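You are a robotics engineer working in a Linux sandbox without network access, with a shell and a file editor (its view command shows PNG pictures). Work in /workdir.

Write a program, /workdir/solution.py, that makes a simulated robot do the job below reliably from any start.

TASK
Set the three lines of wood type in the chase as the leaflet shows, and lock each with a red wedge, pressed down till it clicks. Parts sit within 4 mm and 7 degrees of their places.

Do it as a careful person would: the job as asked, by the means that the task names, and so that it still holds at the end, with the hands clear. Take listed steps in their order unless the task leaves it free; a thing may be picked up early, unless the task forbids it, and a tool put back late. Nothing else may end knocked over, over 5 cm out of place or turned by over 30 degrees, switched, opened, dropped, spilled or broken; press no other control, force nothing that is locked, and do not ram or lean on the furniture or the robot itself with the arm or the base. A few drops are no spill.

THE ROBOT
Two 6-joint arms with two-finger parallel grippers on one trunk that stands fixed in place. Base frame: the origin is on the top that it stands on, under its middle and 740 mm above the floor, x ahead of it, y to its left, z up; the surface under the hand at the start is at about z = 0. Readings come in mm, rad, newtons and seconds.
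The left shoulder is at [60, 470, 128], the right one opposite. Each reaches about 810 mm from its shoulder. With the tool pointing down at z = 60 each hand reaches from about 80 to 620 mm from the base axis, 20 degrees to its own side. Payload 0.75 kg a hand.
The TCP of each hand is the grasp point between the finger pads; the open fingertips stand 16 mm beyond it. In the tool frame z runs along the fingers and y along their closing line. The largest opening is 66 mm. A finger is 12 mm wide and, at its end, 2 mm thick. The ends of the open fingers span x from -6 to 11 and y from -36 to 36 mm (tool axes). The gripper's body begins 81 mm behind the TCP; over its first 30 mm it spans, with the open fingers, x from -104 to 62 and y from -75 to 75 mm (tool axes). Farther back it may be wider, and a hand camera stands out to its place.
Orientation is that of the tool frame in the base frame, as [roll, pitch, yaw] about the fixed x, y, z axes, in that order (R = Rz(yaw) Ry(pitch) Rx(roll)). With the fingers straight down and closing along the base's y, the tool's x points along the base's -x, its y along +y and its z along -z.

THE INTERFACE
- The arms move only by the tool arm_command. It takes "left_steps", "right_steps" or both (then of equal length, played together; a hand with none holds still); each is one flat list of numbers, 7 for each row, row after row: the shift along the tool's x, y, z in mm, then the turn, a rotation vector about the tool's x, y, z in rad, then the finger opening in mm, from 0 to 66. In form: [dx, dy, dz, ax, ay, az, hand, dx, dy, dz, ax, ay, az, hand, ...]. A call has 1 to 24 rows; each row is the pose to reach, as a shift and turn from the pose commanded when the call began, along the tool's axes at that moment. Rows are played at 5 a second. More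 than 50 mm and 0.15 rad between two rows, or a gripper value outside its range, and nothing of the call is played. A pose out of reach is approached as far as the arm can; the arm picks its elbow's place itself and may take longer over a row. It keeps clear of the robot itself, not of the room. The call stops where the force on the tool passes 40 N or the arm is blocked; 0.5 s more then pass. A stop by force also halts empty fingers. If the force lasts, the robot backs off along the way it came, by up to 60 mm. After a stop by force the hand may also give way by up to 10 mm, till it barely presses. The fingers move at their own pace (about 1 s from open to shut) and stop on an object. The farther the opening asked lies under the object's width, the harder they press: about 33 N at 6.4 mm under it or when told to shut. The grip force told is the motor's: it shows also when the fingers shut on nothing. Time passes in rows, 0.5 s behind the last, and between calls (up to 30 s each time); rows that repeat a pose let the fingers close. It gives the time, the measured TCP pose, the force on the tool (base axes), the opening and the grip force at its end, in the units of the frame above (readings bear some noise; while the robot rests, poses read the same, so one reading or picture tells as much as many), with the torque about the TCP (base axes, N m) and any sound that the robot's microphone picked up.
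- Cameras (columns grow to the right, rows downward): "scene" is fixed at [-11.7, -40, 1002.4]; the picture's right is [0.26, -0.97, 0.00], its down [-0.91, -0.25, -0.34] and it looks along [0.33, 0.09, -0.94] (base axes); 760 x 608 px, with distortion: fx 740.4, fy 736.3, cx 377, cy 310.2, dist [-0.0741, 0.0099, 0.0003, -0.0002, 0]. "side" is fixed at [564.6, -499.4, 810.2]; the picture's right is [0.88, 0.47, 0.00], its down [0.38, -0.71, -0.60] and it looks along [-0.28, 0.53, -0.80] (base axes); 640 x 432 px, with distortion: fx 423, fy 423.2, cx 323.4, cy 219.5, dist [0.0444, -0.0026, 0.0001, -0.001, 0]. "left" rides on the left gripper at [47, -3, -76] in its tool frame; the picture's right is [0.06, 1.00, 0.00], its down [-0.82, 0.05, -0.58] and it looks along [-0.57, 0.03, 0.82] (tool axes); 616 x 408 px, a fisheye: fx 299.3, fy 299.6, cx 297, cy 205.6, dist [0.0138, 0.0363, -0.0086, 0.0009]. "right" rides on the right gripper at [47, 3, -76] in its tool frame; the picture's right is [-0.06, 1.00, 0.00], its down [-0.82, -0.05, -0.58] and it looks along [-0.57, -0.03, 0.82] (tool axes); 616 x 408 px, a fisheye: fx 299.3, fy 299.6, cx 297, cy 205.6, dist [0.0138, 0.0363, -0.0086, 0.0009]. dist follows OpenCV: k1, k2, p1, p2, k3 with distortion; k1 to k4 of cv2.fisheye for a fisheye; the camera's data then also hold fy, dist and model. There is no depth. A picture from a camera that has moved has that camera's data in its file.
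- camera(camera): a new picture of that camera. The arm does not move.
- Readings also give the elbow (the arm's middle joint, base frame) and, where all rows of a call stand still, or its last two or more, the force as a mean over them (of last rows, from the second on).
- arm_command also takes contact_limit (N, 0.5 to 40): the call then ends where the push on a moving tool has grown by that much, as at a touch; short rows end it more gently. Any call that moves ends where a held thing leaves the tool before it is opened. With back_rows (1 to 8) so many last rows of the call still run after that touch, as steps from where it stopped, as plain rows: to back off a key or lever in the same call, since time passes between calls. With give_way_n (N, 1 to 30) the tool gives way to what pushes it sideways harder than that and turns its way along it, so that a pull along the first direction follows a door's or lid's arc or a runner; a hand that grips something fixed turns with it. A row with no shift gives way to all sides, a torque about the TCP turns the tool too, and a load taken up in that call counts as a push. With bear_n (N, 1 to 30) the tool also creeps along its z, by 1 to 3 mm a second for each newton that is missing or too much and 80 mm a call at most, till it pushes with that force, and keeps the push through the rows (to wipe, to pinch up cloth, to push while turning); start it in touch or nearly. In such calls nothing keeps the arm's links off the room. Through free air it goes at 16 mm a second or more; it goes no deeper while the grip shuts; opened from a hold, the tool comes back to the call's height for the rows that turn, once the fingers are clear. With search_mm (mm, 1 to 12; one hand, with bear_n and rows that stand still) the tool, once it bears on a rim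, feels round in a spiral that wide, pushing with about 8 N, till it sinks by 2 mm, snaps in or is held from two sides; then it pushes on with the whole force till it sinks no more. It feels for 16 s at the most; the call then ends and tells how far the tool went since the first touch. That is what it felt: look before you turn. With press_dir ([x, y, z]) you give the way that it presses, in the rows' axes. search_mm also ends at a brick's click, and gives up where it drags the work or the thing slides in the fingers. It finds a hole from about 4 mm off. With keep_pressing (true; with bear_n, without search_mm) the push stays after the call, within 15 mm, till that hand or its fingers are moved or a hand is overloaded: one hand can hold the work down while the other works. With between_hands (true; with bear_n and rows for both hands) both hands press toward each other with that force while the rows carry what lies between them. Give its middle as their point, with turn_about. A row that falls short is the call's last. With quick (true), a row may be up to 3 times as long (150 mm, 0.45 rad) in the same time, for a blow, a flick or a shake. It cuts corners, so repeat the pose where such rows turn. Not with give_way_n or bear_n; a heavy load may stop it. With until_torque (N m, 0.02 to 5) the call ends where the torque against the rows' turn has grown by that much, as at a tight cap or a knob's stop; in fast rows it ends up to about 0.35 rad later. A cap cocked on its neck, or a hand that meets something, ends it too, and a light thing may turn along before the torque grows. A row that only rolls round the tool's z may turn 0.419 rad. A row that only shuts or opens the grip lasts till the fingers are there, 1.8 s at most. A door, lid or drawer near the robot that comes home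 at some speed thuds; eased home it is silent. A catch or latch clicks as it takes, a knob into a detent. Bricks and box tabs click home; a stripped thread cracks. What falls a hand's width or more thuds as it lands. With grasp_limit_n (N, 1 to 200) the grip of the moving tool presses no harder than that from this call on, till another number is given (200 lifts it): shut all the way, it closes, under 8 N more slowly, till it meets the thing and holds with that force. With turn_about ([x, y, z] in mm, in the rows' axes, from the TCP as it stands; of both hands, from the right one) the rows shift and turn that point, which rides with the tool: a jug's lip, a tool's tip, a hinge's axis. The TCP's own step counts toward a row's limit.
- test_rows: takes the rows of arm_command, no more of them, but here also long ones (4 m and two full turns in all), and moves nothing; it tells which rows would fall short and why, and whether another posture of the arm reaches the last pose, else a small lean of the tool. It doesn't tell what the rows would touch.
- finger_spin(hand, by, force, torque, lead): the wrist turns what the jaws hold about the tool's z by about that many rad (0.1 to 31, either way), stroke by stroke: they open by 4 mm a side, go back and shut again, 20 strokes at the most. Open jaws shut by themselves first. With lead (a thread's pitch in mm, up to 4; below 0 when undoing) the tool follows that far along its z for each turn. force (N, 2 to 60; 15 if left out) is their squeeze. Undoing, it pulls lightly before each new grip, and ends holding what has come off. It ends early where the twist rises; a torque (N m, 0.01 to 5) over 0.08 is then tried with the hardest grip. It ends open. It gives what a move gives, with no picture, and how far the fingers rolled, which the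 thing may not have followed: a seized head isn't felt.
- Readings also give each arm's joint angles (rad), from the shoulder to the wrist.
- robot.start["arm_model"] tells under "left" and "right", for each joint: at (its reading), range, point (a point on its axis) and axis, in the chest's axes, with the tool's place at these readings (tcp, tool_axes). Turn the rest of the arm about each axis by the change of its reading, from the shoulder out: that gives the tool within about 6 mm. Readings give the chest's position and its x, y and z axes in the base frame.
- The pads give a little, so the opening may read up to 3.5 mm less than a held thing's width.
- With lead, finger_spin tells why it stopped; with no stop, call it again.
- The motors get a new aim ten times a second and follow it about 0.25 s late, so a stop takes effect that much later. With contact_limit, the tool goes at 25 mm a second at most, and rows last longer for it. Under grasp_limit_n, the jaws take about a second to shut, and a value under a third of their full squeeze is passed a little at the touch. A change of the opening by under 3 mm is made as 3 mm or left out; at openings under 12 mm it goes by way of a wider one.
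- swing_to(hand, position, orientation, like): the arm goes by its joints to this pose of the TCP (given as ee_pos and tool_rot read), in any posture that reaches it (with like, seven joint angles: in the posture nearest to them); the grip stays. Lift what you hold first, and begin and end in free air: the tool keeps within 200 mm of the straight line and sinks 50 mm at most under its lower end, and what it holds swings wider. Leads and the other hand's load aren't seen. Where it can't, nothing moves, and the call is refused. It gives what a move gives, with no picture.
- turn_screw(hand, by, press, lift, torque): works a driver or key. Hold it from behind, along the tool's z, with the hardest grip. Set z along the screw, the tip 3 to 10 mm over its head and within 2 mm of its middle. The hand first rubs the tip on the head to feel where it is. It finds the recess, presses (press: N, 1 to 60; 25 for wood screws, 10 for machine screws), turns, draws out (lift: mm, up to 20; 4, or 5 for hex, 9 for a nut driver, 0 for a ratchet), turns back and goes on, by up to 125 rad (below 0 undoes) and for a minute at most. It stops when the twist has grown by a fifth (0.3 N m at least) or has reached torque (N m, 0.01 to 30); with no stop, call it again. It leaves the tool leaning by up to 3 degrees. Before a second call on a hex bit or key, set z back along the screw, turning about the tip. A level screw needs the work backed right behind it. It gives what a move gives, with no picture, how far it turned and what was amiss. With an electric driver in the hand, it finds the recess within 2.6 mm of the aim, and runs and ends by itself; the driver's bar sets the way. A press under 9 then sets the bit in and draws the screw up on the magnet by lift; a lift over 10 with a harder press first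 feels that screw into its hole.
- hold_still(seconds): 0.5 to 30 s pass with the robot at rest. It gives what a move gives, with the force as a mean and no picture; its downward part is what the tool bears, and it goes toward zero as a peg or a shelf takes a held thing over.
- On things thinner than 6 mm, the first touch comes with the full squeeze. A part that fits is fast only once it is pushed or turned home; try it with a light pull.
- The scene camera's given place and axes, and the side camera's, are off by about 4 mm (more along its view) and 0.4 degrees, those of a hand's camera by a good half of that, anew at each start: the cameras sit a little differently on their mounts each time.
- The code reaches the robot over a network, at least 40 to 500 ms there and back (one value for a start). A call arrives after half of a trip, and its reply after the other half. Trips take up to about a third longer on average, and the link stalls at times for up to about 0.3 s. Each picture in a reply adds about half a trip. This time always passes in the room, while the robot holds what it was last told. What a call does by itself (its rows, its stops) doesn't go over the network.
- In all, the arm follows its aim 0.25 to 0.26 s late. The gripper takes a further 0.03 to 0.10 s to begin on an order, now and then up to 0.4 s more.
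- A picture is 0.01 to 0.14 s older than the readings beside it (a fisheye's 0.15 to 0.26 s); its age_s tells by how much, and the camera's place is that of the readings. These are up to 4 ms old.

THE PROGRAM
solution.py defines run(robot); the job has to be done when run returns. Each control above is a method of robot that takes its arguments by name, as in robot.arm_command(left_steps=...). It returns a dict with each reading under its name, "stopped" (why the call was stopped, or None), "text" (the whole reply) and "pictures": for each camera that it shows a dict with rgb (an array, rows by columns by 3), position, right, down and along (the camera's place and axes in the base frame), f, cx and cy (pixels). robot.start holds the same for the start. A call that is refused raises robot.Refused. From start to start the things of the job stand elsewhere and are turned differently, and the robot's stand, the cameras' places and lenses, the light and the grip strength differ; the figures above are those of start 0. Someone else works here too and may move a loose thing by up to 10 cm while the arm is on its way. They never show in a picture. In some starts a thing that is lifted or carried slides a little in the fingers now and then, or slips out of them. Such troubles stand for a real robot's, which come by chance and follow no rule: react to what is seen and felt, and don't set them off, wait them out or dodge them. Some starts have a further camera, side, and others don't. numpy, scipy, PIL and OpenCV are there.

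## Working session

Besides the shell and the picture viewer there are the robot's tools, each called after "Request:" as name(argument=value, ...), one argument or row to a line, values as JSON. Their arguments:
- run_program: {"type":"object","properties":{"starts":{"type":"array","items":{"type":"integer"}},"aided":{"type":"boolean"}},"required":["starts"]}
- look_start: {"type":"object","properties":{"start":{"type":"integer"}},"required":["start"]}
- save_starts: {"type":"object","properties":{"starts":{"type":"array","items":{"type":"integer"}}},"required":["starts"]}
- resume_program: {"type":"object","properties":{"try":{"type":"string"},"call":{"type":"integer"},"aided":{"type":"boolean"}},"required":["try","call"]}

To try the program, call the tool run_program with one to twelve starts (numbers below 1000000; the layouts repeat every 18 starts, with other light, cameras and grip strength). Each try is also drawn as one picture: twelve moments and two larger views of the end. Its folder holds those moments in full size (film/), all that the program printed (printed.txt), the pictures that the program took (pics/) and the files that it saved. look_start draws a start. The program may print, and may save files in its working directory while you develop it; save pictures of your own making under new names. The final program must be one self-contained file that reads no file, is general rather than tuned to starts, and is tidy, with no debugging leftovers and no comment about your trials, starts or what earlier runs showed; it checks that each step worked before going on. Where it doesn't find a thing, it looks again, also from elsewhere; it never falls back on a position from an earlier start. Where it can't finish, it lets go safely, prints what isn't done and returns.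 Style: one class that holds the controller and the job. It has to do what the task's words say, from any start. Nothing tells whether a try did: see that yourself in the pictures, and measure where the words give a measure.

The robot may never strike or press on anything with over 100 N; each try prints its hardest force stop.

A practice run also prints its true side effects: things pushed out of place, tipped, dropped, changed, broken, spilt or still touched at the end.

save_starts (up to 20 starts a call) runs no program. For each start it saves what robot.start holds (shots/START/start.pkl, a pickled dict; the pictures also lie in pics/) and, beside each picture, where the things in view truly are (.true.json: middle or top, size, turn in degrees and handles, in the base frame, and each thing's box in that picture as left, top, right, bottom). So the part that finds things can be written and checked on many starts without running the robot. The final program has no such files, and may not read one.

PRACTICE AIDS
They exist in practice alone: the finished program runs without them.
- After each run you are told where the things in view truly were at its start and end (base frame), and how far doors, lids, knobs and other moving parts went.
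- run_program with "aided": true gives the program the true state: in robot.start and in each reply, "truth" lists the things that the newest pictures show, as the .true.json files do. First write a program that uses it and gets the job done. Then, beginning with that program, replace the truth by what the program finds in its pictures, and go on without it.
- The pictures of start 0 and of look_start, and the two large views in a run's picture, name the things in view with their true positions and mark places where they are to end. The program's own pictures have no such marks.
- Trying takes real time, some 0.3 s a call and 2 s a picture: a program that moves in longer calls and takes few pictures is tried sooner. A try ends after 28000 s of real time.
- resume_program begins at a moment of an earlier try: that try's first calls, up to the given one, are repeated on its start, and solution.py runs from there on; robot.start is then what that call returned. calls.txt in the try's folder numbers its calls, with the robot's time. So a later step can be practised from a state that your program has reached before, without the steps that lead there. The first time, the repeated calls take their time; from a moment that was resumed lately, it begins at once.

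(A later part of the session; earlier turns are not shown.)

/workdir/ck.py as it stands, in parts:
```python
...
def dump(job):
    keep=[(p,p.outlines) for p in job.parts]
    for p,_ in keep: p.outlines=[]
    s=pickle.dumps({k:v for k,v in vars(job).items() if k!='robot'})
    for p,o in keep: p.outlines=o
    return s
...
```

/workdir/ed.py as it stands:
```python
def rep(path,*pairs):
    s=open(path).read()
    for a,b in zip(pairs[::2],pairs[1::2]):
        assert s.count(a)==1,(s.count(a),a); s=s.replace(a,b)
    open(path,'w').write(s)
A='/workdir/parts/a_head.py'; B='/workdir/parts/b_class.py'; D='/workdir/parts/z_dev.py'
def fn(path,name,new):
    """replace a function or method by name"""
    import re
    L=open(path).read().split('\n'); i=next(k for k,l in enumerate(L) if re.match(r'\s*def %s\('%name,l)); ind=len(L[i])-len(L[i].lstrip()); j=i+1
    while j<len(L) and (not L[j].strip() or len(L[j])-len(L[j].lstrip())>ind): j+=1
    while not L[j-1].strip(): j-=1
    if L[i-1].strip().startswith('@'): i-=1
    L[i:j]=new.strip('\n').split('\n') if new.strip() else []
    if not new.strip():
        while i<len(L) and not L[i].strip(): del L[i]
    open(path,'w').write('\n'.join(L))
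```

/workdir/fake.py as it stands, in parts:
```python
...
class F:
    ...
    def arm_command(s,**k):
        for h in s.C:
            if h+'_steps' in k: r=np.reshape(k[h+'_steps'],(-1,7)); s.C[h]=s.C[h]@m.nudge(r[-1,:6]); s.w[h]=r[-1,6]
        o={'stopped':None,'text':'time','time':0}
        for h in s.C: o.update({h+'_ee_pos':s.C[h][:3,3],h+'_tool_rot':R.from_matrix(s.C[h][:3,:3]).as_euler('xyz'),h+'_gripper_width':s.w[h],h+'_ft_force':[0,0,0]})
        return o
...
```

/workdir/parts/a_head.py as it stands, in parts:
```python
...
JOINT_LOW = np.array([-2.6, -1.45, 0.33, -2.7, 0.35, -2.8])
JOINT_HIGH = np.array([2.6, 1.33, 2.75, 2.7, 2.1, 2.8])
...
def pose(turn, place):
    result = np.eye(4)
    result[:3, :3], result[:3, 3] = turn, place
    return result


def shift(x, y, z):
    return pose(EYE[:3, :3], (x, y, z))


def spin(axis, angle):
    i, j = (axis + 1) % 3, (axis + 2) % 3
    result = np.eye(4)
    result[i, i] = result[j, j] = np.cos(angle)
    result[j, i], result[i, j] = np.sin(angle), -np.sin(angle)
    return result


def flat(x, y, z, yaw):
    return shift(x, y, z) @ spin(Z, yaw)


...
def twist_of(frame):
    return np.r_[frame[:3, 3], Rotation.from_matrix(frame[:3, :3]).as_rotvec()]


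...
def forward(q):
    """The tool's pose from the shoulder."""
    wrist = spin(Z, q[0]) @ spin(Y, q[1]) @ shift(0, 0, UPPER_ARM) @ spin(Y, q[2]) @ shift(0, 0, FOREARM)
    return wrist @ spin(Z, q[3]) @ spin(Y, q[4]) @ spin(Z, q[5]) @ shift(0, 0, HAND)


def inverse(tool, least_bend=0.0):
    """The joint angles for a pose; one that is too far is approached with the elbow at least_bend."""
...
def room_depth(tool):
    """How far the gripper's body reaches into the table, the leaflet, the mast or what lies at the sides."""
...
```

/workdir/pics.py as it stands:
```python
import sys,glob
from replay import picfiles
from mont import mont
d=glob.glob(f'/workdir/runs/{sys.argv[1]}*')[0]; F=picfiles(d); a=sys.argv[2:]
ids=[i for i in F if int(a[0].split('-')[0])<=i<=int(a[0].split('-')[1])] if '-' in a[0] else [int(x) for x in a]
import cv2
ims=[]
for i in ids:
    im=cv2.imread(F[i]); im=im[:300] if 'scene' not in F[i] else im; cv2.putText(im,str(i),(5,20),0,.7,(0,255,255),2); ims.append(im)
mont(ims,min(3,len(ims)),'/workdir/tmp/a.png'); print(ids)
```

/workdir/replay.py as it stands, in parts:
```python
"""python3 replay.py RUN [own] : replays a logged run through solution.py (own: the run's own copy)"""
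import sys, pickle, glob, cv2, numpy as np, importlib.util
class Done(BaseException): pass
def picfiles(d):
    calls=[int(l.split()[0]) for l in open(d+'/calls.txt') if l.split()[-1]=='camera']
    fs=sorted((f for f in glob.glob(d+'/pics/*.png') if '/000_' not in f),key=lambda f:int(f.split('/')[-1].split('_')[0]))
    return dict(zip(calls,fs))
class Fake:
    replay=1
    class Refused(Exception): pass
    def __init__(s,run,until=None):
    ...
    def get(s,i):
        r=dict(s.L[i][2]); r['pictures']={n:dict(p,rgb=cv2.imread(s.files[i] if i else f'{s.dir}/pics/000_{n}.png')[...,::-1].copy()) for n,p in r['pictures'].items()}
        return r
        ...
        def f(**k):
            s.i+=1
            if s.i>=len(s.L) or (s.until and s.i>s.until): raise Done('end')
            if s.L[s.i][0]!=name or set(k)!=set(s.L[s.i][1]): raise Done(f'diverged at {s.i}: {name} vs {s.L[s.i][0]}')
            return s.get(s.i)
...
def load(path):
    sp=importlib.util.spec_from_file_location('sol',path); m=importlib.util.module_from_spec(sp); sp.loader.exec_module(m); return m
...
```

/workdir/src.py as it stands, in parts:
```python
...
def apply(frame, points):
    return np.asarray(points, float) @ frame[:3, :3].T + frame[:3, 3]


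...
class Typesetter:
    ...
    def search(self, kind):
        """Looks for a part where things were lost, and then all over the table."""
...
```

Request:
resume_program(
  try="008_start2",
  call=350,
  aided=true,
)

```text
start 2: the program ran to its end; ended at 871 s after 54 calls; force stops 0; side effects: none; picture: runs/009_start2/film.png
truly, at the start (base frame, mm): type chase middle [311.0, 33.0, 7.0], turned 94.0 degrees; letter t block middle [421.0, -188.0, 18.0], turned -94.0 degrees; letter e block middle [422.0, 380.0, 18.0], turned -172.0 degrees; letter a block middle [319.0, -307.0, 18.0], turned -87.0 degrees; letter r block middle [368.0, 370.0, 18.0], turned -138.0 degrees; leaf ornament middle [288.0, 380.0, 18.0], turned -5.0 degrees; flower ornament middle [368.0, -222.0, 18.0], turned 66.0 degrees; letter g block middle [369.0, 202.0, 18.0], turned -162.0 degrees; letter l block middle [281.0, 265.0, 18.0], turned -90.0 degrees; letter u block middle [416.0, -129.0, 18.0], turned -90.0 degrees; letter e block middle [378.0, -287.0, 18.0], turned -53.0 degrees; letter c block middle [427.0, -298.0, 18.0], turned -81.0 degrees; letter r block middle [271.0, -136.0, 18.0], turned -83.0 degrees; letter e block middle [226.0, 159.0, 12.0], turned -116.0 degrees; letter a block middle [458.0, 260.0, 18.0], turned -47.0 degrees; letter t block middle [369.0, 271.0, 18.0], turned -88.0 degrees
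truly, at the end (base frame, mm): type chase middle [311.0, 33.0, 7.0], turned 94.0 degrees; letter t block middle [362.0, 13.0, 17.0], turned 94.0 degrees; letter e block middle [259.0, 72.0, 17.0], turned 94.0 degrees; letter a block middle [261.0, 50.0, 17.0], turned 94.0 degrees; letter r block middle [261.0, 28.0, 17.0], turned 94.0 degrees; leaf ornament middle [264.0, -5.0, 17.0], turned 94.0 degrees; flower ornament middle [307.0, 86.0, 17.0], turned -86.0 degrees; letter g block middle [309.0, 53.0, 17.0], turned 94.0 degrees; letter l block middle [312.0, 31.0, 17.0], turned 94.0 degrees; letter u block middle [313.0, 9.0, 17.0], turned 94.0 degrees; letter e block middle [315.0, -13.0, 17.0], turned 94.0 degrees; letter c block middle [356.0, 101.0, 17.0], turned 94.0 degrees; letter r block middle [357.0, 79.0, 17.0], turned 94.0 degrees; letter e block middle [358.0, 57.0, 17.0], turned 94.0 degrees; letter a block middle [360.0, 35.0, 17.0], turned 94.0 degrees; letter t block middle [257.0, 94.0, 17.0], turned 94.0 degrees
Stopped: the wedge of line 1 could not be set: the left arm was held up: None
Traceback (most recent call last):
  File "solution.py", line 1542, in run
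    DEV.job.run()
    ~~~~~~~~~~~^^
  File "solution.py", line 1453, in run
    self.park(arm)
    ~~~~~~~~~^^^^^
  File "solution.py", line 1015, in park
    self.swing(arm, shift(200, 430 * arm.side, 250) @ spin(Y, np.pi), None if arm.held else WIDE)
    ~~~~~~~~~~^^^^^^^^^^^^^^^^^^^^^^^^^^^^^^^^^^^^^^^^^^^^^^^^^^^^^^^^^^^^^^^^^^^^^^^^^^^^^^^^^^^
  File "solution.py", line 1491, in g
    try: r = f(self, *a, **k)
             ~^^^^^^^^^^^^^^^
  File "solution.py", line 1012, in swing
    self.drive(arm, rise + list(arc(bow)[1:]) + self.straight(arm, (above[1], goal), 7))
    ~~~~~~~~~~^^^^^^^^^^^^^^^^^^^^^^^^^^^^^^^^^^^^^^^^^^^^^^^^^^^^^^^^^^^^^^^^^^^^^^^^^^
  File "solution.py", line 950, in drive
    raise RuntimeError(f"the {arm.name} arm was held up: {reply['stopped']}")
RuntimeError: the left arm was held up: None

[54 871s] END done 16 cpu 18 troubles 9
```

```bash
cd /workdir && cat runs/009_start2/dev.txt | cut -c1-230 | grep -v "FILL [123] [A-Zlf]\| map " | head -70; head -3 runs/009_start2/calls.txt; ls runs/009_start2/pics | head
```

```text
[0 721s] FILL 1 wedge
[2 728s]     travel r [ 246. -203.   76.] err [ 0.  -0.1 -0.1]
[3 728s]     look r  wP miss: dtool [ 0.2 -0.7 -0.3  0.5  0.3 -0.1] 
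[4 734s]     travel r [ 240. -163.   80.] err [-1.2 -0.1 -0.3]
[5 734s]     look r  wE miss: dtool [-0.6 -2.7 -1.5 -0.5  0.2 -0.3] 
[5 734s]   inspected [ 275.3 -179.2   14.7] z [ 0.7 -0.7  0. ] 2
[5 734s]   pick right wedge [ 275. -179.   15.] up 0.0 lean 40
[6 740s]     travel r [ 284. -188.   56.] err [-0.5  0.5 -0.6]
[7 740s]     look r chase wE miss: dtool [ 1.1  2.4  1.6 -0.1 -0.3  0.3] 
[8 743s]     move  err [-0.2 -1.3 -0. ] F [1.6 0.7 2.6] w 41.8
[9 744s]   held w 28.8 [ 0.2 -0.   0.3 -0.   0.4  0. ]
[9 744s]   put_down [170. -42.  10.] up 1.0 lean 50
[11 751s]    !! None ["right hand out of reach, approached as far as the arm can: row 7 (row 7: the arm would meet the robot's body; short by 18.0 mm and 0.087 rad)"]
[11 751s]    XX swing the right arm was held up: None
[12 752s]    !! None ["right hand out of reach, approached as far as the arm can: row 1 (row 1: the arm would meet the robot's body; short by 14.0 mm and 0.017 rad)"]
[12 752s]    XX swing the right arm was held up: None
[13 756s]     travel r [ 200. -430.  250.] err [ 1.   2.6 -3.9]
[15 763s]     travel l [316. 234.  78.] err [0.2 0.6 0.3]
[16 763s]     look l  fwTGwE miss: dtool [ 0.1  0.9  0.2 -0.   0.  -0. ] 
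[17 769s]     travel l [318. 186.  86.] err [ 0.9  0.  -0.7]
[18 769s]     look l chase RUfAECwLRGEl miss: dtool [ 0.5 -2.  -0.7 -0.  -0.2  0.3] 
[18 769s]   inspected [298.5 197.6  14.3] z [-0.8  0.6  0. ] 2
[18 769s]   pick left wedge [299. 198.  14.] up 0.0 lean 0
[20 782s]     travel l [300. 196.  58.] err [-1.3  1.5 -0.4]
[21 782s]     look l  wF miss: dtool [ 1.5  1.6  1.8 -0.1  0.3  0.2] 
[22 785s]     move  err [-1.3 -0.8  0. ] F [ 1.2 -1.   2.4] w 41.8
[23 787s]   held w 28.8 [ 0.9 -0.   0.3  0.   0.   0. ]
[23 787s]   put_down [194.   2.   8.] up 0.0 lean 0
[25 798s]     travel l [193.   3.  58.] err [ 0.4 -0.6 -1.1]
[26 798s]     look l  AwTRE miss: dtool [ 0.2 -0.2 -0.8 -0.2 -0.   0. ] ('hand', array([-0.3, -0. ,  0.2, -0.2,  3.5,  0.4]))
[27 800s]     move  err [-0.2 -1.7 -2.2] F [ 0.4 -1.2  1.7] w 28.8
[28 802s]     move T err [-0.4 -1.   5. ] F [-1.3  2.7 15. ] w 28.8
[31 807s]     move  err [-0.1 -1.7 -0.5] F [-0.8  0.8 -4.2] w 37.8
[32 807s]     look l  AwRGE miss: dtool [ 0.1 -0.3 -0.3 -0.1 -0.1  0.1] 
[32 807s]   pick right wedge [195.   2.  14.] up 0.0 lean 40
[35 822s]     travel l [200. 430. 250.] err [ 0.2  1.1 -2.1]
[36 827s]    !! None ['heard: thud']
[36 827s]     travel r [204.  -6.  59.] err [-0.7  0.2 -5.2]
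[37 827s]     look r chase wTE miss: dtool [-0.5  0.2  0.1  0.1  0.2 -0. ] ('hand', array([ 13.9,  -3.3,  -2.1, -13.4, -24.6, -32.2]))
[37 827s]    forget wedge [195.   2.  14.]
[37 827s]    XX pick the wedge is not where it was
[38 833s]     travel r [ 200. -430.  250.] err [ 0.4  1.1 -2.8]
[39 839s]     travel l [464. 238.  76.] err [-0.5 -0.3 -2.3]
[40 839s]     look l  Cw miss: dtool [-0.9  0.  -0.1 -0.  -0.  -0.1] 
[41 844s]     travel l [474. 191.  87.] err [ 0.5  1.1 -1.8]
[42 844s]     look l  w miss: dtool [-0.8 -0.1 -0.6 -0.2 -0.1  0.3] 
[42 844s]   inspected [452.  199.1  14.3] z [-0.9  0.5  0. ] 2
[42 844s]   pick left wedge [452. 199.  14.] up 0.0 lean 10
[44 856s]     travel l [452. 199.  59.] err [-1.3  0.2 -1.6]
[45 856s]     look l  w miss: dtool [ 3.  -0.2  1.  -0.1  0.2  0.4] 
[46 858s]     move  err [ 0.9 -0.6  0.5] F [ 1.1 -0.5  3.2] w 41.8
[47 860s]   held w 28.8 [-0.8  0.   0.6 -0.   0.2 -0. ]
[47 860s]   put_down [190.   2.   8.] up 0.0 lean 10
[48 864s]    !! None ["left hand out of reach, approached as far as the arm can: row 17 (row 17: the arm would meet the robot's body; short by 5.0 mm and 0.0 rad)"]
[48 864s]     travel l [191.   1.  58.] err [ 1.6  2.1 16.4]
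[49 864s]     look l chase fACTGwEw miss: dtool [ 0.  -1.1  0.2 -0.1  0.1  0.2] ('hand', array([ -4.2,   1.5,   2.8,  13.6, -22.3,  15.9]))
[50 867s]    !! None ["left hand out of reach, approached as far as the arm can: row 1 (row 1: the arm would meet the robot's body; short by 17.0 mm and 0.035 rad)"]
[50 867s]    XX move the left arm was held up: None
[51 868s]    !! None ["left hand out of reach, approached as far as the arm can: row 1 (row 1: the arm would meet the robot's body; short by 19.0 mm and 0.017 rad)"]
[51 868s]    XX swing the left arm was held up: None
[52 869s]    !! None ["left hand out of reach, approached as far as the arm can: row 1 (row 1: the arm would meet the robot's body; short by 20.0 mm and 0.017 rad)"]
[52 869s]    XX swing the left arm was held up: None
[53 870s]    !! None ["left hand out of reach, approached as far as the arm can: row 1 (row 1: the arm would meet the robot's body; short by 19.0 mm and 0.017 rad)"]
[53 870s]    XX swing the left arm was held up: None
[53 870s]    XX fill the wedge of line 1 could not be set: the left arm was held up: None
[54 871s]    !! None ["left hand out of reach, approached as far as the arm can: row 1 (row 1: the arm would meet the robot's body; short by 20.0 mm and 0.017 rad)"]
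[54 871s]    XX swing the left arm was held up: None
[54 871s] END done 16 cpu 18
1 4.1 s arm_command
2 7.6 s arm_command
3 7.8 s camera
398_right.json
398_right.png
401_right.json
401_right.png
403_right.json
403_right.png
405_right.json
405_right.png
415_left.json
415_left.png
```

```bash
cd /workdir && python3 - <<'EOF'
from ed import *
fn('replay.py','picfiles','''
def picfiles(d):
    lines=[l.split() for l in open(d+'/calls.txt') if l[0].isdigit()]; off=len(lines)-len(pickle.load(open(d+'/log.pkl','rb')))+1
    calls=[int(l[0])-off for l in lines if l[-1]=='camera' and int(l[0])>off]
    fs=sorted((f for f in glob.glob(d+'/pics/*.png') if '/000_' not in f),key=lambda f:int(f.split('/')[-1].split('_')[0]))
    return dict(zip(calls[::-1],fs[::-1]))
''')
rep('replay.py',"if i else f'{s.dir}/pics/000_{n}.png')","if i else f'{s.dir}/pics/000_{n}.png' if glob.glob(f'{s.dir}/pics/000_{n}.png') else min(s.files.values()))")
EOF
python3 pics.py 009_start2 7 21 26 32 37 49; python3 - <<'EOF'
import cv2,numpy as np,glob
a=cv2.imread('/workdir/tmp/a.png'); b=cv2.imread('/workdir/start0/pics/000_side.png'); f=sorted(glob.glob('/workdir/runs/009_start2/film/*')); print(f)
c=cv2.imread(f[-3]); c=cv2.resize(c,(int(c.shape[1]*600/c.shape[0]),600)); b=cv2.resize(b,(int(b.shape[1]*600/b.shape[0]),600)); r=np.hstack([b,c]); r=np.pad(r,((0,0),(0,max(0,a.shape[1]-r.shape[1])),(0,0)))[:,:a.shape[1]]
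cv2.imwrite('/workdir/tmp/a.png',np.vstack([a,r]))
EOF
```

```text
[7, 21, 26, 32, 37, 49]
['/workdir/runs/009_start2/film/00_0s.png', '/workdir/runs/009_start2/film/01_30s.png', '/workdir/runs/009_start2/film/02_71s.png', '/workdir/runs/009_start2/film/03_99s.png', '/workdir/runs/009_start2/film/04_153s.png', '/workdir/runs/009_start2/film/05_197s.png', '/workdir/runs/009_start2/film/06_285s.png', '/workdir/runs/009_start2/film/07_357s.png', '/workdir/runs/009_start2/film/08_495s.png', '/workdir/runs/009_start2/film/09_611s.png', '/workdir/runs/009_start2/film/10_792s.png', '/workdir/runs/009_start2/film/11_871s.png']
```

View /workdir/tmp/a.png

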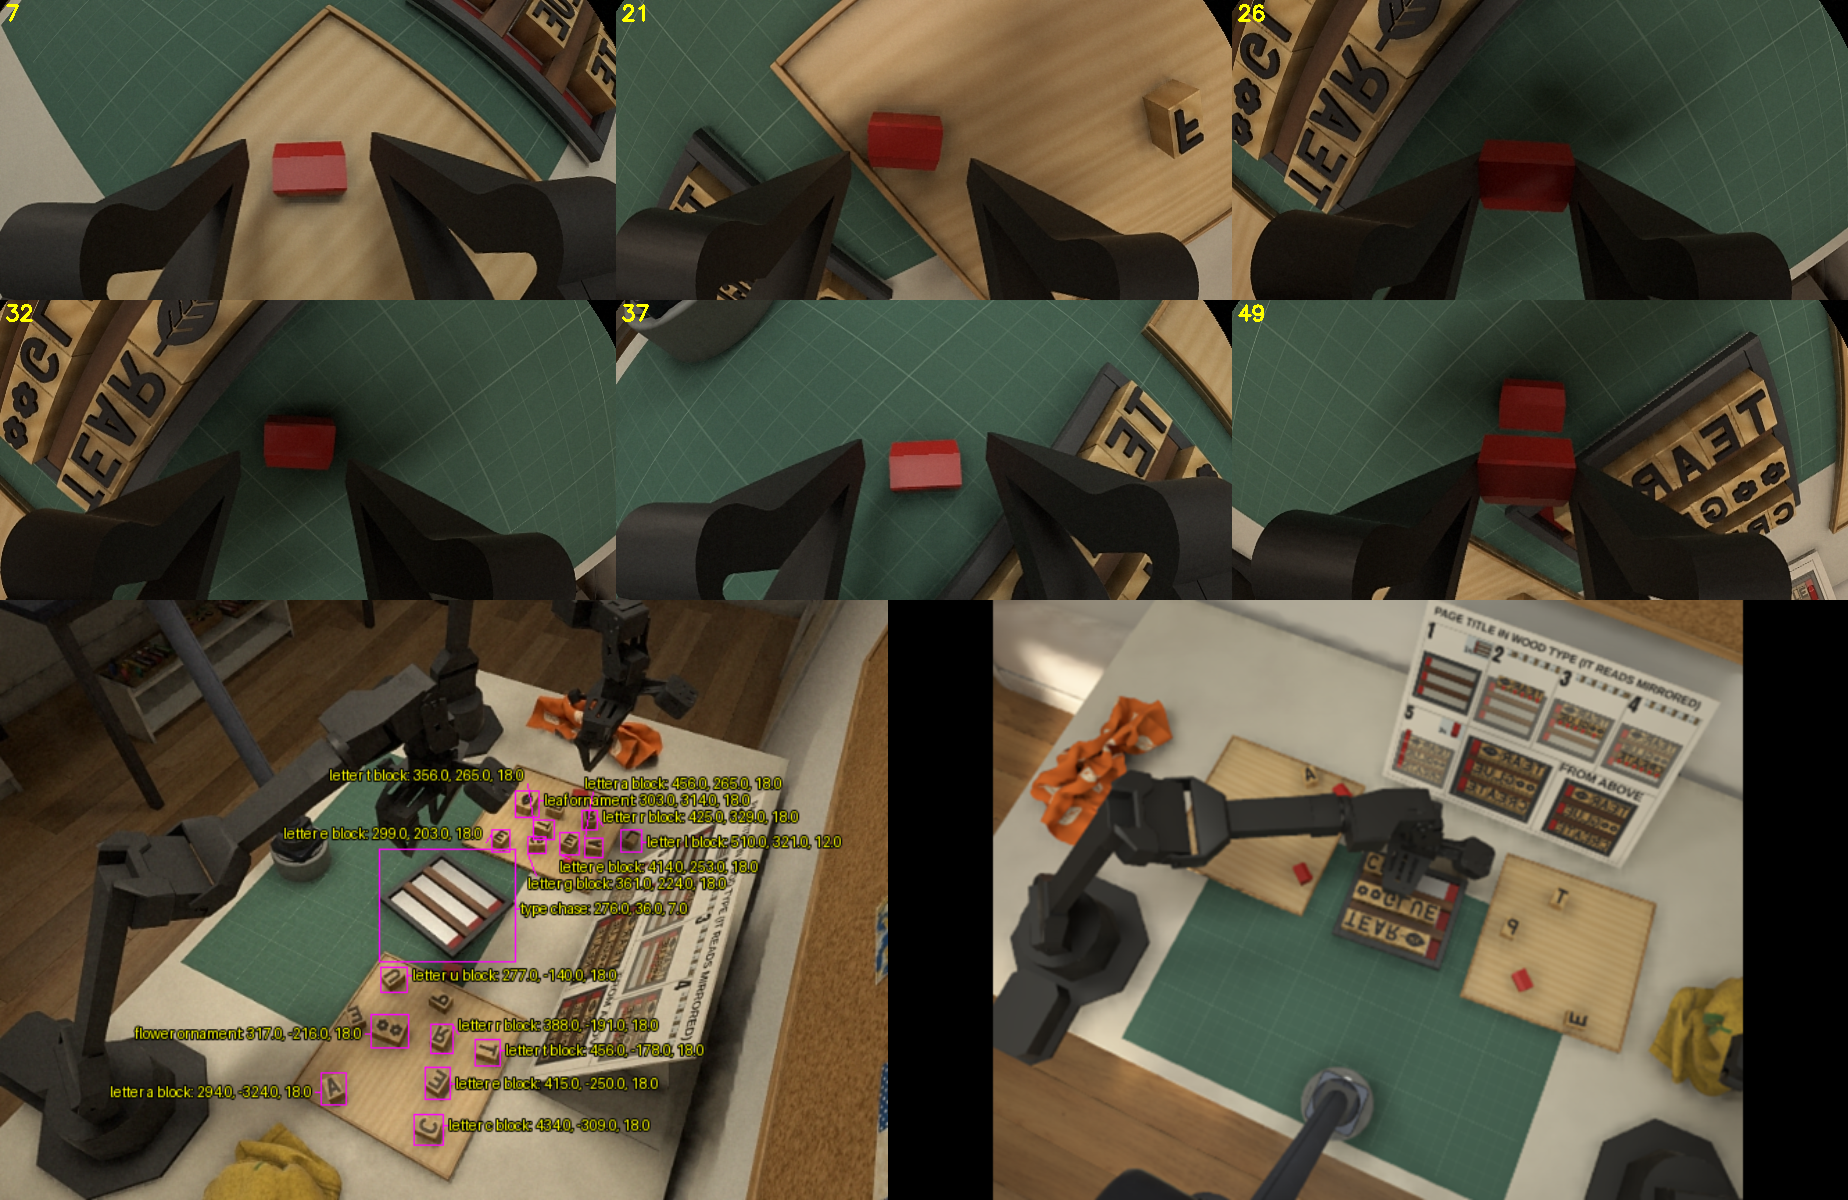

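```bash
cd /workdir && cat parts/a_head.py > solution.py && cat >> solution.py <<'EOF'

import pickle
def run(robot):
    rng=np.random.default_rng(1); s=robot.start; out=[]
    def rp(r,n): return pose(Rotation.from_euler("xyz", r[n+"_tool_rot"]).as_matrix(), r[n+"_ee_pos"])
    cur={}
    for n,side in (('right',-1),('left',1)):
        T=rp(s,n); G=shift(200,430*side,250)@spin(Y,np.pi); tw=twist_of(inv(T)@G)
        r=robot.arm_command(**{n+'_steps':np.ravel([np.r_[tw*(i+1)/14,42] for i in range(14)]).tolist()}); cur[n]=G
    for k in range(700):
        n,side=(('right',-1),('left',1))[k%2]; sh=shift(*np.add(s["chest position"], s["arm_model"][n]["point"][1]))
        while True:
            T=flat(rng.uniform(90,290),rng.uniform(-160,160),rng.uniform(15,110),rng.uniform(-np.pi,np.pi))@spin(Y,np.pi+rng.choice([0,0,1,1,1])*rng.uniform(-.95,.95))
            q=inverse(inv(sh)@T)
            if (np.minimum(q-JOINT_LOW,JOINT_HIGH-q)>0).all() and -70<room_depth(T)<30 : break
        q0=inverse(inv(sh)@cur[n]); mid=q.copy(); mid[0]+=side*.45
        qs=list(np.linspace(q0,mid,9)[1:])+list(np.linspace(mid,q,13)[1:])
        Ts=[sh@forward(x) for x in qs]
        try: r=robot.test_rows(**{n+'_steps':np.ravel([np.r_[twist_of(inv(cur[n])@t),42] for t in Ts]).tolist()}); txt=r['text']
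        except robot.Refused as e: txt='REFUSED '+str(e)
        out.append((n,Ts,qs,txt))
    for o in out[:6]: print(o[3])
    pickle.dump(out,open('guard.pkl','wb'))
EOF
```

```text
(no output)
```

Request:
run_program(
  starts=[2],
  aided=true,
)

```text
start 2: the program ran to its end; ended at 154 s after 702 calls; force stops 0; side effects: none; picture: runs/010_start2/film.png
truly, at the start (base frame, mm): type chase middle [311.0, 33.0, 7.0], turned 94.0 degrees; letter t block middle [421.0, -188.0, 18.0], turned -94.0 degrees; letter e block middle [422.0, 380.0, 18.0], turned -172.0 degrees; letter a block middle [319.0, -307.0, 18.0], turned -87.0 degrees; letter r block middle [368.0, 370.0, 18.0], turned -138.0 degrees; leaf ornament middle [288.0, 380.0, 18.0], turned -5.0 degrees; flower ornament middle [368.0, -222.0, 18.0], turned 66.0 degrees; letter g block middle [369.0, 202.0, 18.0], turned -162.0 degrees; letter l block middle [281.0, 265.0, 18.0], turned -90.0 degrees; letter u block middle [416.0, -129.0, 18.0], turned -90.0 degrees; letter e block middle [378.0, -287.0, 18.0], turned -53.0 degrees; letter c block middle [427.0, -298.0, 18.0], turned -81.0 degrees; letter r block middle [271.0, -136.0, 18.0], turned -83.0 degrees; letter e block middle [226.0, 159.0, 12.0], turned -116.0 degrees; letter a block middle [458.0, 260.0, 18.0], turned -47.0 degrees; letter t block middle [369.0, 271.0, 18.0], turned -88.0 degrees
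truly, at the end (base frame, mm): type chase middle [311.0, 33.0, 7.0], turned 94.0 degrees; letter t block middle [421.0, -188.0, 18.0], turned -94.0 degrees; letter e block middle [422.0, 380.0, 18.0], turned -172.0 degrees; letter a block middle [319.0, -307.0, 18.0], turned -87.0 degrees; letter r block middle [368.0, 370.0, 18.0], turned -138.0 degrees; leaf ornament middle [288.0, 380.0, 18.0], turned -5.0 degrees; flower ornament middle [368.0, -222.0, 18.0], turned 66.0 degrees; letter g block middle [369.0, 202.0, 18.0], turned -162.0 degrees; letter l block middle [281.0, 265.0, 18.0], turned -90.0 degrees; letter u block middle [416.0, -129.0, 18.0], turned -90.0 degrees; letter e block middle [378.0, -287.0, 18.0], turned -53.0 degrees; letter c block middle [427.0, -298.0, 18.0], turned -81.0 degrees; letter r block middle [271.0, -136.0, 18.0], turned -83.0 degrees; letter e block middle [226.0, 159.0, 12.0], turned -116.0 degrees; letter a block middle [458.0, 260.0, 18.0], turned -47.0 degrees; letter t block middle [369.0, 271.0, 18.0], turned -88.0 degrees
every row is in reach
left hand would fall short: row 17, 18, 19, 20 (row 17: the arm would meet the robot's body; short by 13.0 mm and 0.035 rad; no clear posture reaches the last pose from here; it does with the tool turned by [-0.349, 0.384, -0.017] rad about the base axes)
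right hand would fall short: row 18, 19, 20 (row 18: the arm would meet the robot's body; short by 17.0 mm and 0.035 rad; no clear posture reaches the last pose from here; it does with the tool turned by [0.471, 0.244, 0.017] rad about the base axes)
every row is in reach
right hand would fall short: row 19, 20 (row 19: the arm would meet the robot's body; short by 4.0 mm and 0.017 rad; no clear posture reaches the last pose from here; it does with the tool turned by [-0.192, 0.175, 0.0] rad about the base axes)
left hand would fall short: row 20 (row 20: the arm would meet the robot's body; short by 9.0 mm and 3.194 rad; another posture of the arm reaches the last pose)
```

```bash
cd /workdir && cat > gd.py <<'EOF'
import pickle,re,numpy as np,collections
from replay import load
from scipy.optimize import least_squares
m=load('src.py'); np.set_printoptions(precision=0,suppress=True,linewidth=200)
D=pickle.load(open('runs/010_start2/guard.pkl','rb')); why=collections.Counter(); P=[]
for n,Ts,qs,txt in D:
    g=re.search(r'row (\d+): ([^;]*); short by ([\d.]+) mm and ([\d.]+)',txt)
    why[g.group(2) if g else txt[:40]]+=1
    k=int(g.group(1))-1 if g else 20
    if g and 'body' not in g.group(2): P+=[(Ts[i],0,0,n,qs[i]) for i in range(k)]; continue
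    P+=[(Ts[i],0,0,n,qs[i]) for i in range(max(k-3,0),k)]
    if g: P.append((Ts[k],1,float(g.group(3)),n,qs[k]))
print(why)
bad=np.array([p[1] for p in P]); d=np.array([m.room_depth(p[0]) for p in P])
def mast(T):
    a=m.apply(m.inv(T),[(0,0,h) for h in range(0,420,10)]); return np.linalg.norm(a-np.clip(a,m.BODY_LOW-(0,0,80),m.BODY_HIGH+(0,0,40)),axis=1).min()
d=np.array([mast(p[0]) for p in P])
print('bad',np.percentile(d[bad==1],[0,10,50,90,98,100]),'ok',np.percentile(d[bad==0],[0,2,10,50]))
import cv2
im=np.full((900,1500,3),255,np.uint8)
for (T,b,s,n,q) in P:
    # mast's nearest point in tool frame
    a=m.apply(m.inv(T),[(0,0,h) for h in range(0,420,5)]); i=np.linalg.norm(a-(-15,0,-110),axis=1).argmin(); p=a[i]
    if T[2,2]<-.98 and abs(p[:2]).max()<240: cv2.circle(im,(int(370+1.5*p[0]),int(450-1.5*p[1])),3,(0,0,255) if b else (0,160,0),-1)
    w=m.apply(T,(0,0,-110)); 
    cv2.circle(im,(int(800+2*np.hypot(w[0],w[1])),int(850-2*w[2])),2,(0,0,255) if b else (0,160,0),-1)
cv2.rectangle(im,(370-156,450-112),(370+93,450+112),0)
for r in range(0,350,50): cv2.line(im,(800+2*r,0),(800+2*r,900),(200,200,200)); cv2.line(im,(800,850-2*r),(1500,850-2*r),(200,200,200))
cv2.imwrite('tmp/a.png',im); pickle.dump(P,open('tmp/guard.pkl','wb'))
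EOF
python3 gd.py
```

```text
Counter({'every row is in reach': 338, "the arm would meet the robot's body": 253, 'joint 6 at its end (1 is at the shoulder)': 103, 'the arm is stretched': 4, 'joint 4 at its end (1 is at the shoulder)': 1, "the arm can't take that pose from this posture": 1})
bad [ 35.  60.  88. 116. 131. 170.] ok [ 39.  70.  93. 147.]
```

View /workdir/tmp/a.png

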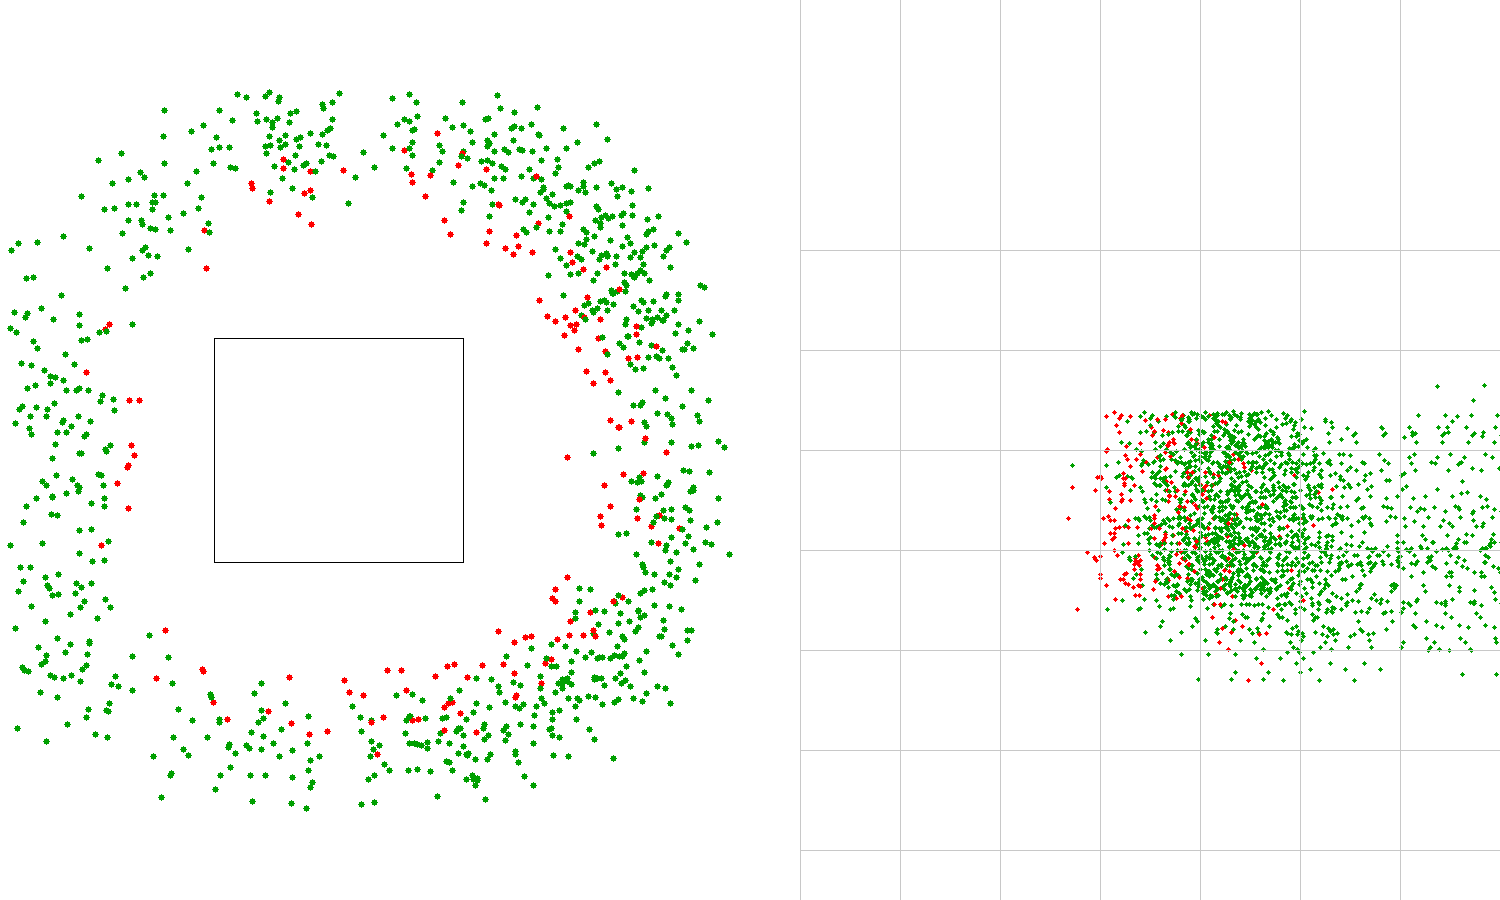

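```bash
cd /workdir && cat > gd2.py <<'EOF'
import pickle,numpy as np
from scipy.optimize import minimize
np.set_printoptions(precision=1,suppress=True,linewidth=200)
P=pickle.load(open('tmp/guard.pkl','rb')); T=np.array([p[0] for p in P]); bad=np.array([p[1] for p in P])>0; sh=np.array([p[2] for p in P])
def clear(p):
    S=p[6:].reshape(-1,3); C=np.c_[S[:,0],0*S[:,0],S[:,1]]; W=np.einsum('nij,kj->nki',T[:,:3,:3],C)+T[:,None,:3,3]
    d=np.hypot(W[...,0]-p[0]-p[2]*W[...,2]/100,W[...,1]-p[1]-p[3]*W[...,2]/100)-S[:,2]
    return d.min(1)
def loss(p): c=clear(p); return np.logaddexp(0,np.where(bad,c,-c)/2).sum()
p=np.r_[50,0,0,0,0,0, 0,0,70, 0,-110,125, -70,-110,90, 0,-210,100]
for _ in range(3): p=minimize(loss,p,method='BFGS',options=dict(maxiter=300)).x
c=clear(p); print(p[:4],'\n',p[6:].reshape(-1,3),loss(p)); print('bad',np.sort(c[bad])[-12:],'ok',np.sort(c[~bad])[:12])
for i in np.where(bad&(c>6))[0]: print(P[i][3],T[i,:3,3],T[i,:3,2],T[i,:3,0],c[i].round(),sh[i])
EOF
python3 gd2.py
```

```text
[-123.5   12.9   -1.4   -5.8] 
 [[  -5.    -6.5   59. ]
 [ -17.2 -197.7  282.8]
 [ -47.8 -105.4   71.2]
 [   0.  -200.7  300.7]] 801.2993693080134
bad [20.1 20.3 21.1 22.2 22.3 22.4 23.  23.7 24.6 25.  29.9 78.4] ok [-13.2 -12.3 -11.9 -11.7 -11.5 -11.3 -11.2 -10.9 -10.8 -10.1 -10.   -9.8]
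right [175.3  99.   21. ] [-0.  0. -1.] [ 0.4 -0.9 -0. ] 17.0 17.0
left [158.4  14.   33.6] [-0.5  0.  -0.9] [ 0.9 -0.  -0.5] 78.0 9.0
right [298.   56.1  49.7] [ 0.6 -0.3 -0.7] [-0.7  0.3 -0.7] 17.0 21.0
left [ 116.7 -104.5   86.2] [-0.3 -0.2 -0.9] [ 0.8  0.5 -0.3] 9.0 13.0
right [179.2  73.6  55.9] [ 0. -0. -1.] [-0.2  1.  -0. ] 15.0 9.0
left [183.8 -75.3  93.4] [ 0.  0. -1.] [-0.6 -0.8 -0. ] 19.0 5.0
right [138.6 125.   22.4] [-0.2  0.3 -0.9] [ 0.6 -0.7 -0.3] 15.0 7.0
left [178.6 -96.1  78.5] [-0. -0. -1.] [ 0.5  0.9 -0. ] 19.0 16.0
right [161.5 -20.6  42.9] [-0.1 -0.6 -0.8] [-0.1 -0.8  0.6] 20.0 13.0
left [178.7 -96.4  72.2] [-0. -0. -1.] [ 0.8  0.6 -0. ] 19.0 16.0
right [253.6  64.3  80.2] [ 0.4  0.  -0.9] [-0.9 -0.1 -0.4] 7.0 10.0
left [237.8 -30.5  37.2] [ 0.3  0.2 -0.9] [0.7 0.6 0.4] 17.0 7.0
right [174.2  63.6  86.6] [-0.  0. -1.] [ 0.2 -1.  -0. ] 9.0 13.0
right [251.1  74.   87.4] [ 0.4 -0.  -0.9] [-0.9  0.1 -0.4] 17.0 12.0
right [140.  124.1  34.9] [-0.2  0.1 -1. ] [ 0.9 -0.5 -0.2] 17.0 24.0
right [213.9  93.5  18. ] [ 0.2  0.  -1. ] [-1.  -0.2 -0.2] 20.0 9.0
left [186.9 -44.3  44.1] [ 0.1  0.1 -1. ] [0.4 0.9 0.1] 10.0 10.0
right [183.   74.   41.7] [ 0.  0. -1.] [-0.9 -0.4 -0. ] 18.0 5.0
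right [178.5  75.4  25.6] [-0. -0. -1.] [ 1. -0. -0.] 14.0 10.0
right [258.3 -45.   74.6] [ 0.4 -0.5 -0.7] [-0.5  0.6 -0.7] 8.0 6.0
left [187.2 -88.5  46.6] [ 0.1  0.1 -1. ] [-0.8 -0.6 -0.1] 15.0 21.0
right [167.6  85.8  37.8] [-0. -0. -1.] [-0.2 -1.   0. ] 6.0 24.0
left [175.  -86.2  54.8] [ 0. -0. -1.] [-0.6  0.8 -0. ] 13.0 16.0
right [282.5 109.3  70.7] [ 0.5  0.  -0.9] [-0.9 -0.1 -0.5] 25.0 14.0
left [ 208.9 -112.6  108.1] [ 0.2 -0.2 -1. ] [-0.6  0.7 -0.3] 10.0 15.0
right [177.   69.2 105.7] [-0.  0. -1.] [ 0.5 -0.8 -0. ] 13.0 10.0
right [178.9  66.3 103.2] [ 0. -0. -1.] [-0.8  0.6 -0. ] 14.0 8.0
left [176.7 -89.4  44. ] [ 0. -0. -1.] [-0.8  0.6 -0. ] 16.0 15.0
left [174.2 -66.9  94. ] [ 0.  0. -1.] [-0.9 -0.3 -0. ] 8.0 13.0
right [181.8  88.5  91.2] [ 0.  0. -1.] [-1.  -0.1 -0. ] 22.0 11.0
left [236.5 115.1  50.1] [ 0.6 -0.5 -0.6] [-0.5  0.4 -0.8] 15.0 12.0
right [190.8 146.3  63.4] [ 0.   0.3 -1. ] [-0.1 -0.9 -0.3] 22.0 7.0
left [177.  -89.6  94.6] [-0. -0. -1.] [ 0.9  0.5 -0. ] 16.0 16.0
right [172.8  87.2  64.2] [ 0. -0. -1.] [-0.7  0.7 -0. ] 12.0 18.0
left [184.  -97.8  17.9] [-0. -0. -1.] [ 0.9  0.3 -0. ] 25.0 11.0
left [ 208.4 -106.1   28. ] [ 0.2 -0.1 -1. ] [-0.8  0.6 -0.2] 11.0 16.0
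right [314.9  41.1 108.5] [ 0.7 -0.2 -0.7] [-0.7  0.2 -0.7] 14.0 9.0
left [182.8 -78.5  60.8] [ 0.  0. -1.] [-1.  -0.2 -0. ] 19.0 7.0
left [ 324.4 -115.5  103.6] [ 0.7 -0.2 -0.7] [-0.7  0.2 -0.7] 21.0 6.0
right [171.1  81.1  17. ] [-0.  0. -1.] [ 0.7 -0.7 -0. ] 12.0 12.0
right [165.7  66.4  24.7] [-0.1 -0.  -1. ] [-1.  -0.1  0.1] 10.0 10.0
left [ 173.1 -102.7   35.6] [-0. -0. -1.] [ 0.2  1.  -0. ] 16.0 22.0
right [236.1   2.   89.2] [ 0.3 -0.3 -0.9] [ 0.6 -0.7  0.4] 11.0 9.0
right [256.1 -17.7  59.7] [ 0.4 -0.4 -0.8] [-0.5  0.6 -0.6] 14.0 5.0
right [ 219.5 -178.3   73. ] [ 0.5  0.2 -0.8] [-0.8 -0.3 -0.6] 22.0 11.0
right [169.6  80.   66.6] [ 0.  0. -1.] [-0.3 -0.9 -0. ] 7.0 20.0
left [215.1  18.6  71.4] [ 0.2  0.6 -0.8] [-0.3 -0.8 -0.6] 13.0 16.0
left [200.6 -93.3  36.6] [ 0.1  0.1 -1. ] [-0.9 -0.5 -0.1] 24.0 15.0
left [268.7  31.5  77.1] [ 0.4  0.6 -0.7] [0.4 0.5 0.7] 17.0 10.0
right [172.2  61.1  88.9] [ 0. -0. -1.] [-0.5  0.9 -0. ] 6.0 14.0
right [177.2  40.7  99.6] [ 0. -0. -1.] [-0.2  1.  -0. ] 8.0 4.0
left [227.6 -59.7 107.7] [ 0.2  0.1 -1. ] [0.9 0.3 0.3] 15.0 12.0
left [176.1 -84.  100.3] [ 0. -0. -1.] [-0.4  0.9 -0. ] 13.0 14.0
left [252.9  39.7  23. ] [ 0.4  0.5 -0.8] [-0.5 -0.6 -0.6] 7.0 6.0
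right [178.5  68.8 107.4] [ 0. -0. -1.] [-1.   0.2 -0. ] 14.0 9.0
left [171.4 -73.   93.2] [-0. -0. -1.] [-0.6 -0.8  0. ] 9.0 10.0
right [169.8  85.1  61.9] [-0. -0. -1.] [-0.2  1.  -0. ] 9.0 20.0
right [257.8 -12.3  78.5] [ 0.4 -0.5 -0.8] [ 0.5 -0.6  0.6] 9.0 16.0
left [176.3 -67.   69.8] [ 0. -0. -1.] [-0.5  0.9 -0. ] 10.0 10.0
right [176.6  80.2  78.6] [ 0.  0. -1.] [-0.7 -0.7 -0. ] 15.0 14.0
left [278.3  19.3  36.5] [ 0.5  0.6 -0.7] [-0.4 -0.5 -0.8] 30.0 5.0
right [183.4  70.1  78.9] [-0.  0. -1.] [ 0.6 -0.8 -0. ] 19.0 5.0
right [185.   81.8  71.2] [-0.  0. -1.] [ 0.6 -0.8 -0. ] 23.0 5.0
left [236.6  65.5  48.2] [ 0.3  0.7 -0.7] [-0.2 -0.6 -0.7] 17.0 4.0
```

```bash
cd /workdir && cat > gd2.py <<'EOF'
import pickle,numpy as np
from scipy.optimize import minimize
np.set_printoptions(precision=1,suppress=True,linewidth=200)
P=pickle.load(open('tmp/guard.pkl','rb')); T=np.array([p[0] for p in P]); bad=np.array([p[1] for p in P])>0; sh=np.array([p[2] for p in P])
q=np.array([p[4] for p in P]); side=np.array([1 if p[3]=='left' else -1 for p in P])
E=np.c_[60+305.94*np.sin(q[:,1])*np.cos(q[:,0]),470*side+305.94*np.sin(q[:,1])*np.sin(q[:,0]),128+305.94*np.cos(q[:,1])]; Wr=T[:,:3,3]-200*T[:,:3,2]
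seg=Wr[:,None]+np.linspace(0,1,11)[:,None]*(E-Wr)[:,None]
def parts(p):
    S=p[4:].reshape(-1,3); C=np.c_[S[:,0],0*S[:,0],S[:,1]]; W=np.einsum('nij,kj->nki',T[:,:3,:3],C)+T[:,None,:3,3]
    return np.c_[np.hypot(W[...,0]-p[0],W[...,1]-p[1])-S[:,2],(np.hypot(seg[...,0]-p[0],seg[...,1]-p[1])-p[2]-p[3]*np.linspace(0,1,11)).min(1)]
clear=lambda p:parts(p).min(1)
def loss(p): c=clear(p); return np.logaddexp(0,np.where(bad,c,-c)/2).sum()
p=np.r_[30,0,130,0, 0,-110,140, -70,-110,100, 0,0,90]
for _ in range(3): p=minimize(loss,p,method='BFGS',options=dict(maxiter=300)).x
c=clear(p); print(p[:4],'\n',p[4:].reshape(-1,3),loss(p),np.bincount(parts(p)[bad].argmin(1))); print('bad',np.sort(c[bad])[-12:],'ok',np.sort(c[~bad])[:12])
for i in np.where(bad&(c>9))[0][:10]: print(P[i][3],T[i,:3,3],T[i,:3,2],T[i,:3,0],c[i].round(),sh[i])
EOF
python3 gd2.py
```

```text
[-463.7   -1.3  615.2    0.3] 
 [[ -15.3 -243.1  439.7]
 [ -35.7 -109.3   93.7]
 [ -30.3  -24.7   43.9]] 96.32064971111964 [  0   0   0 253]
bad [-0.5 -0.5 -0.5 -0.3 -0.3 -0.3 -0.1 -0.1  0.2  0.4  0.8 49.7] ok [-0.2 -0.2  0.2  0.3  0.3  0.5  0.5  0.6  0.6  0.7  0.7  0.8]
left [158.4  14.   33.6] [-0.5  0.  -0.9] [ 0.9 -0.  -0.5] 50.0 9.0
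```

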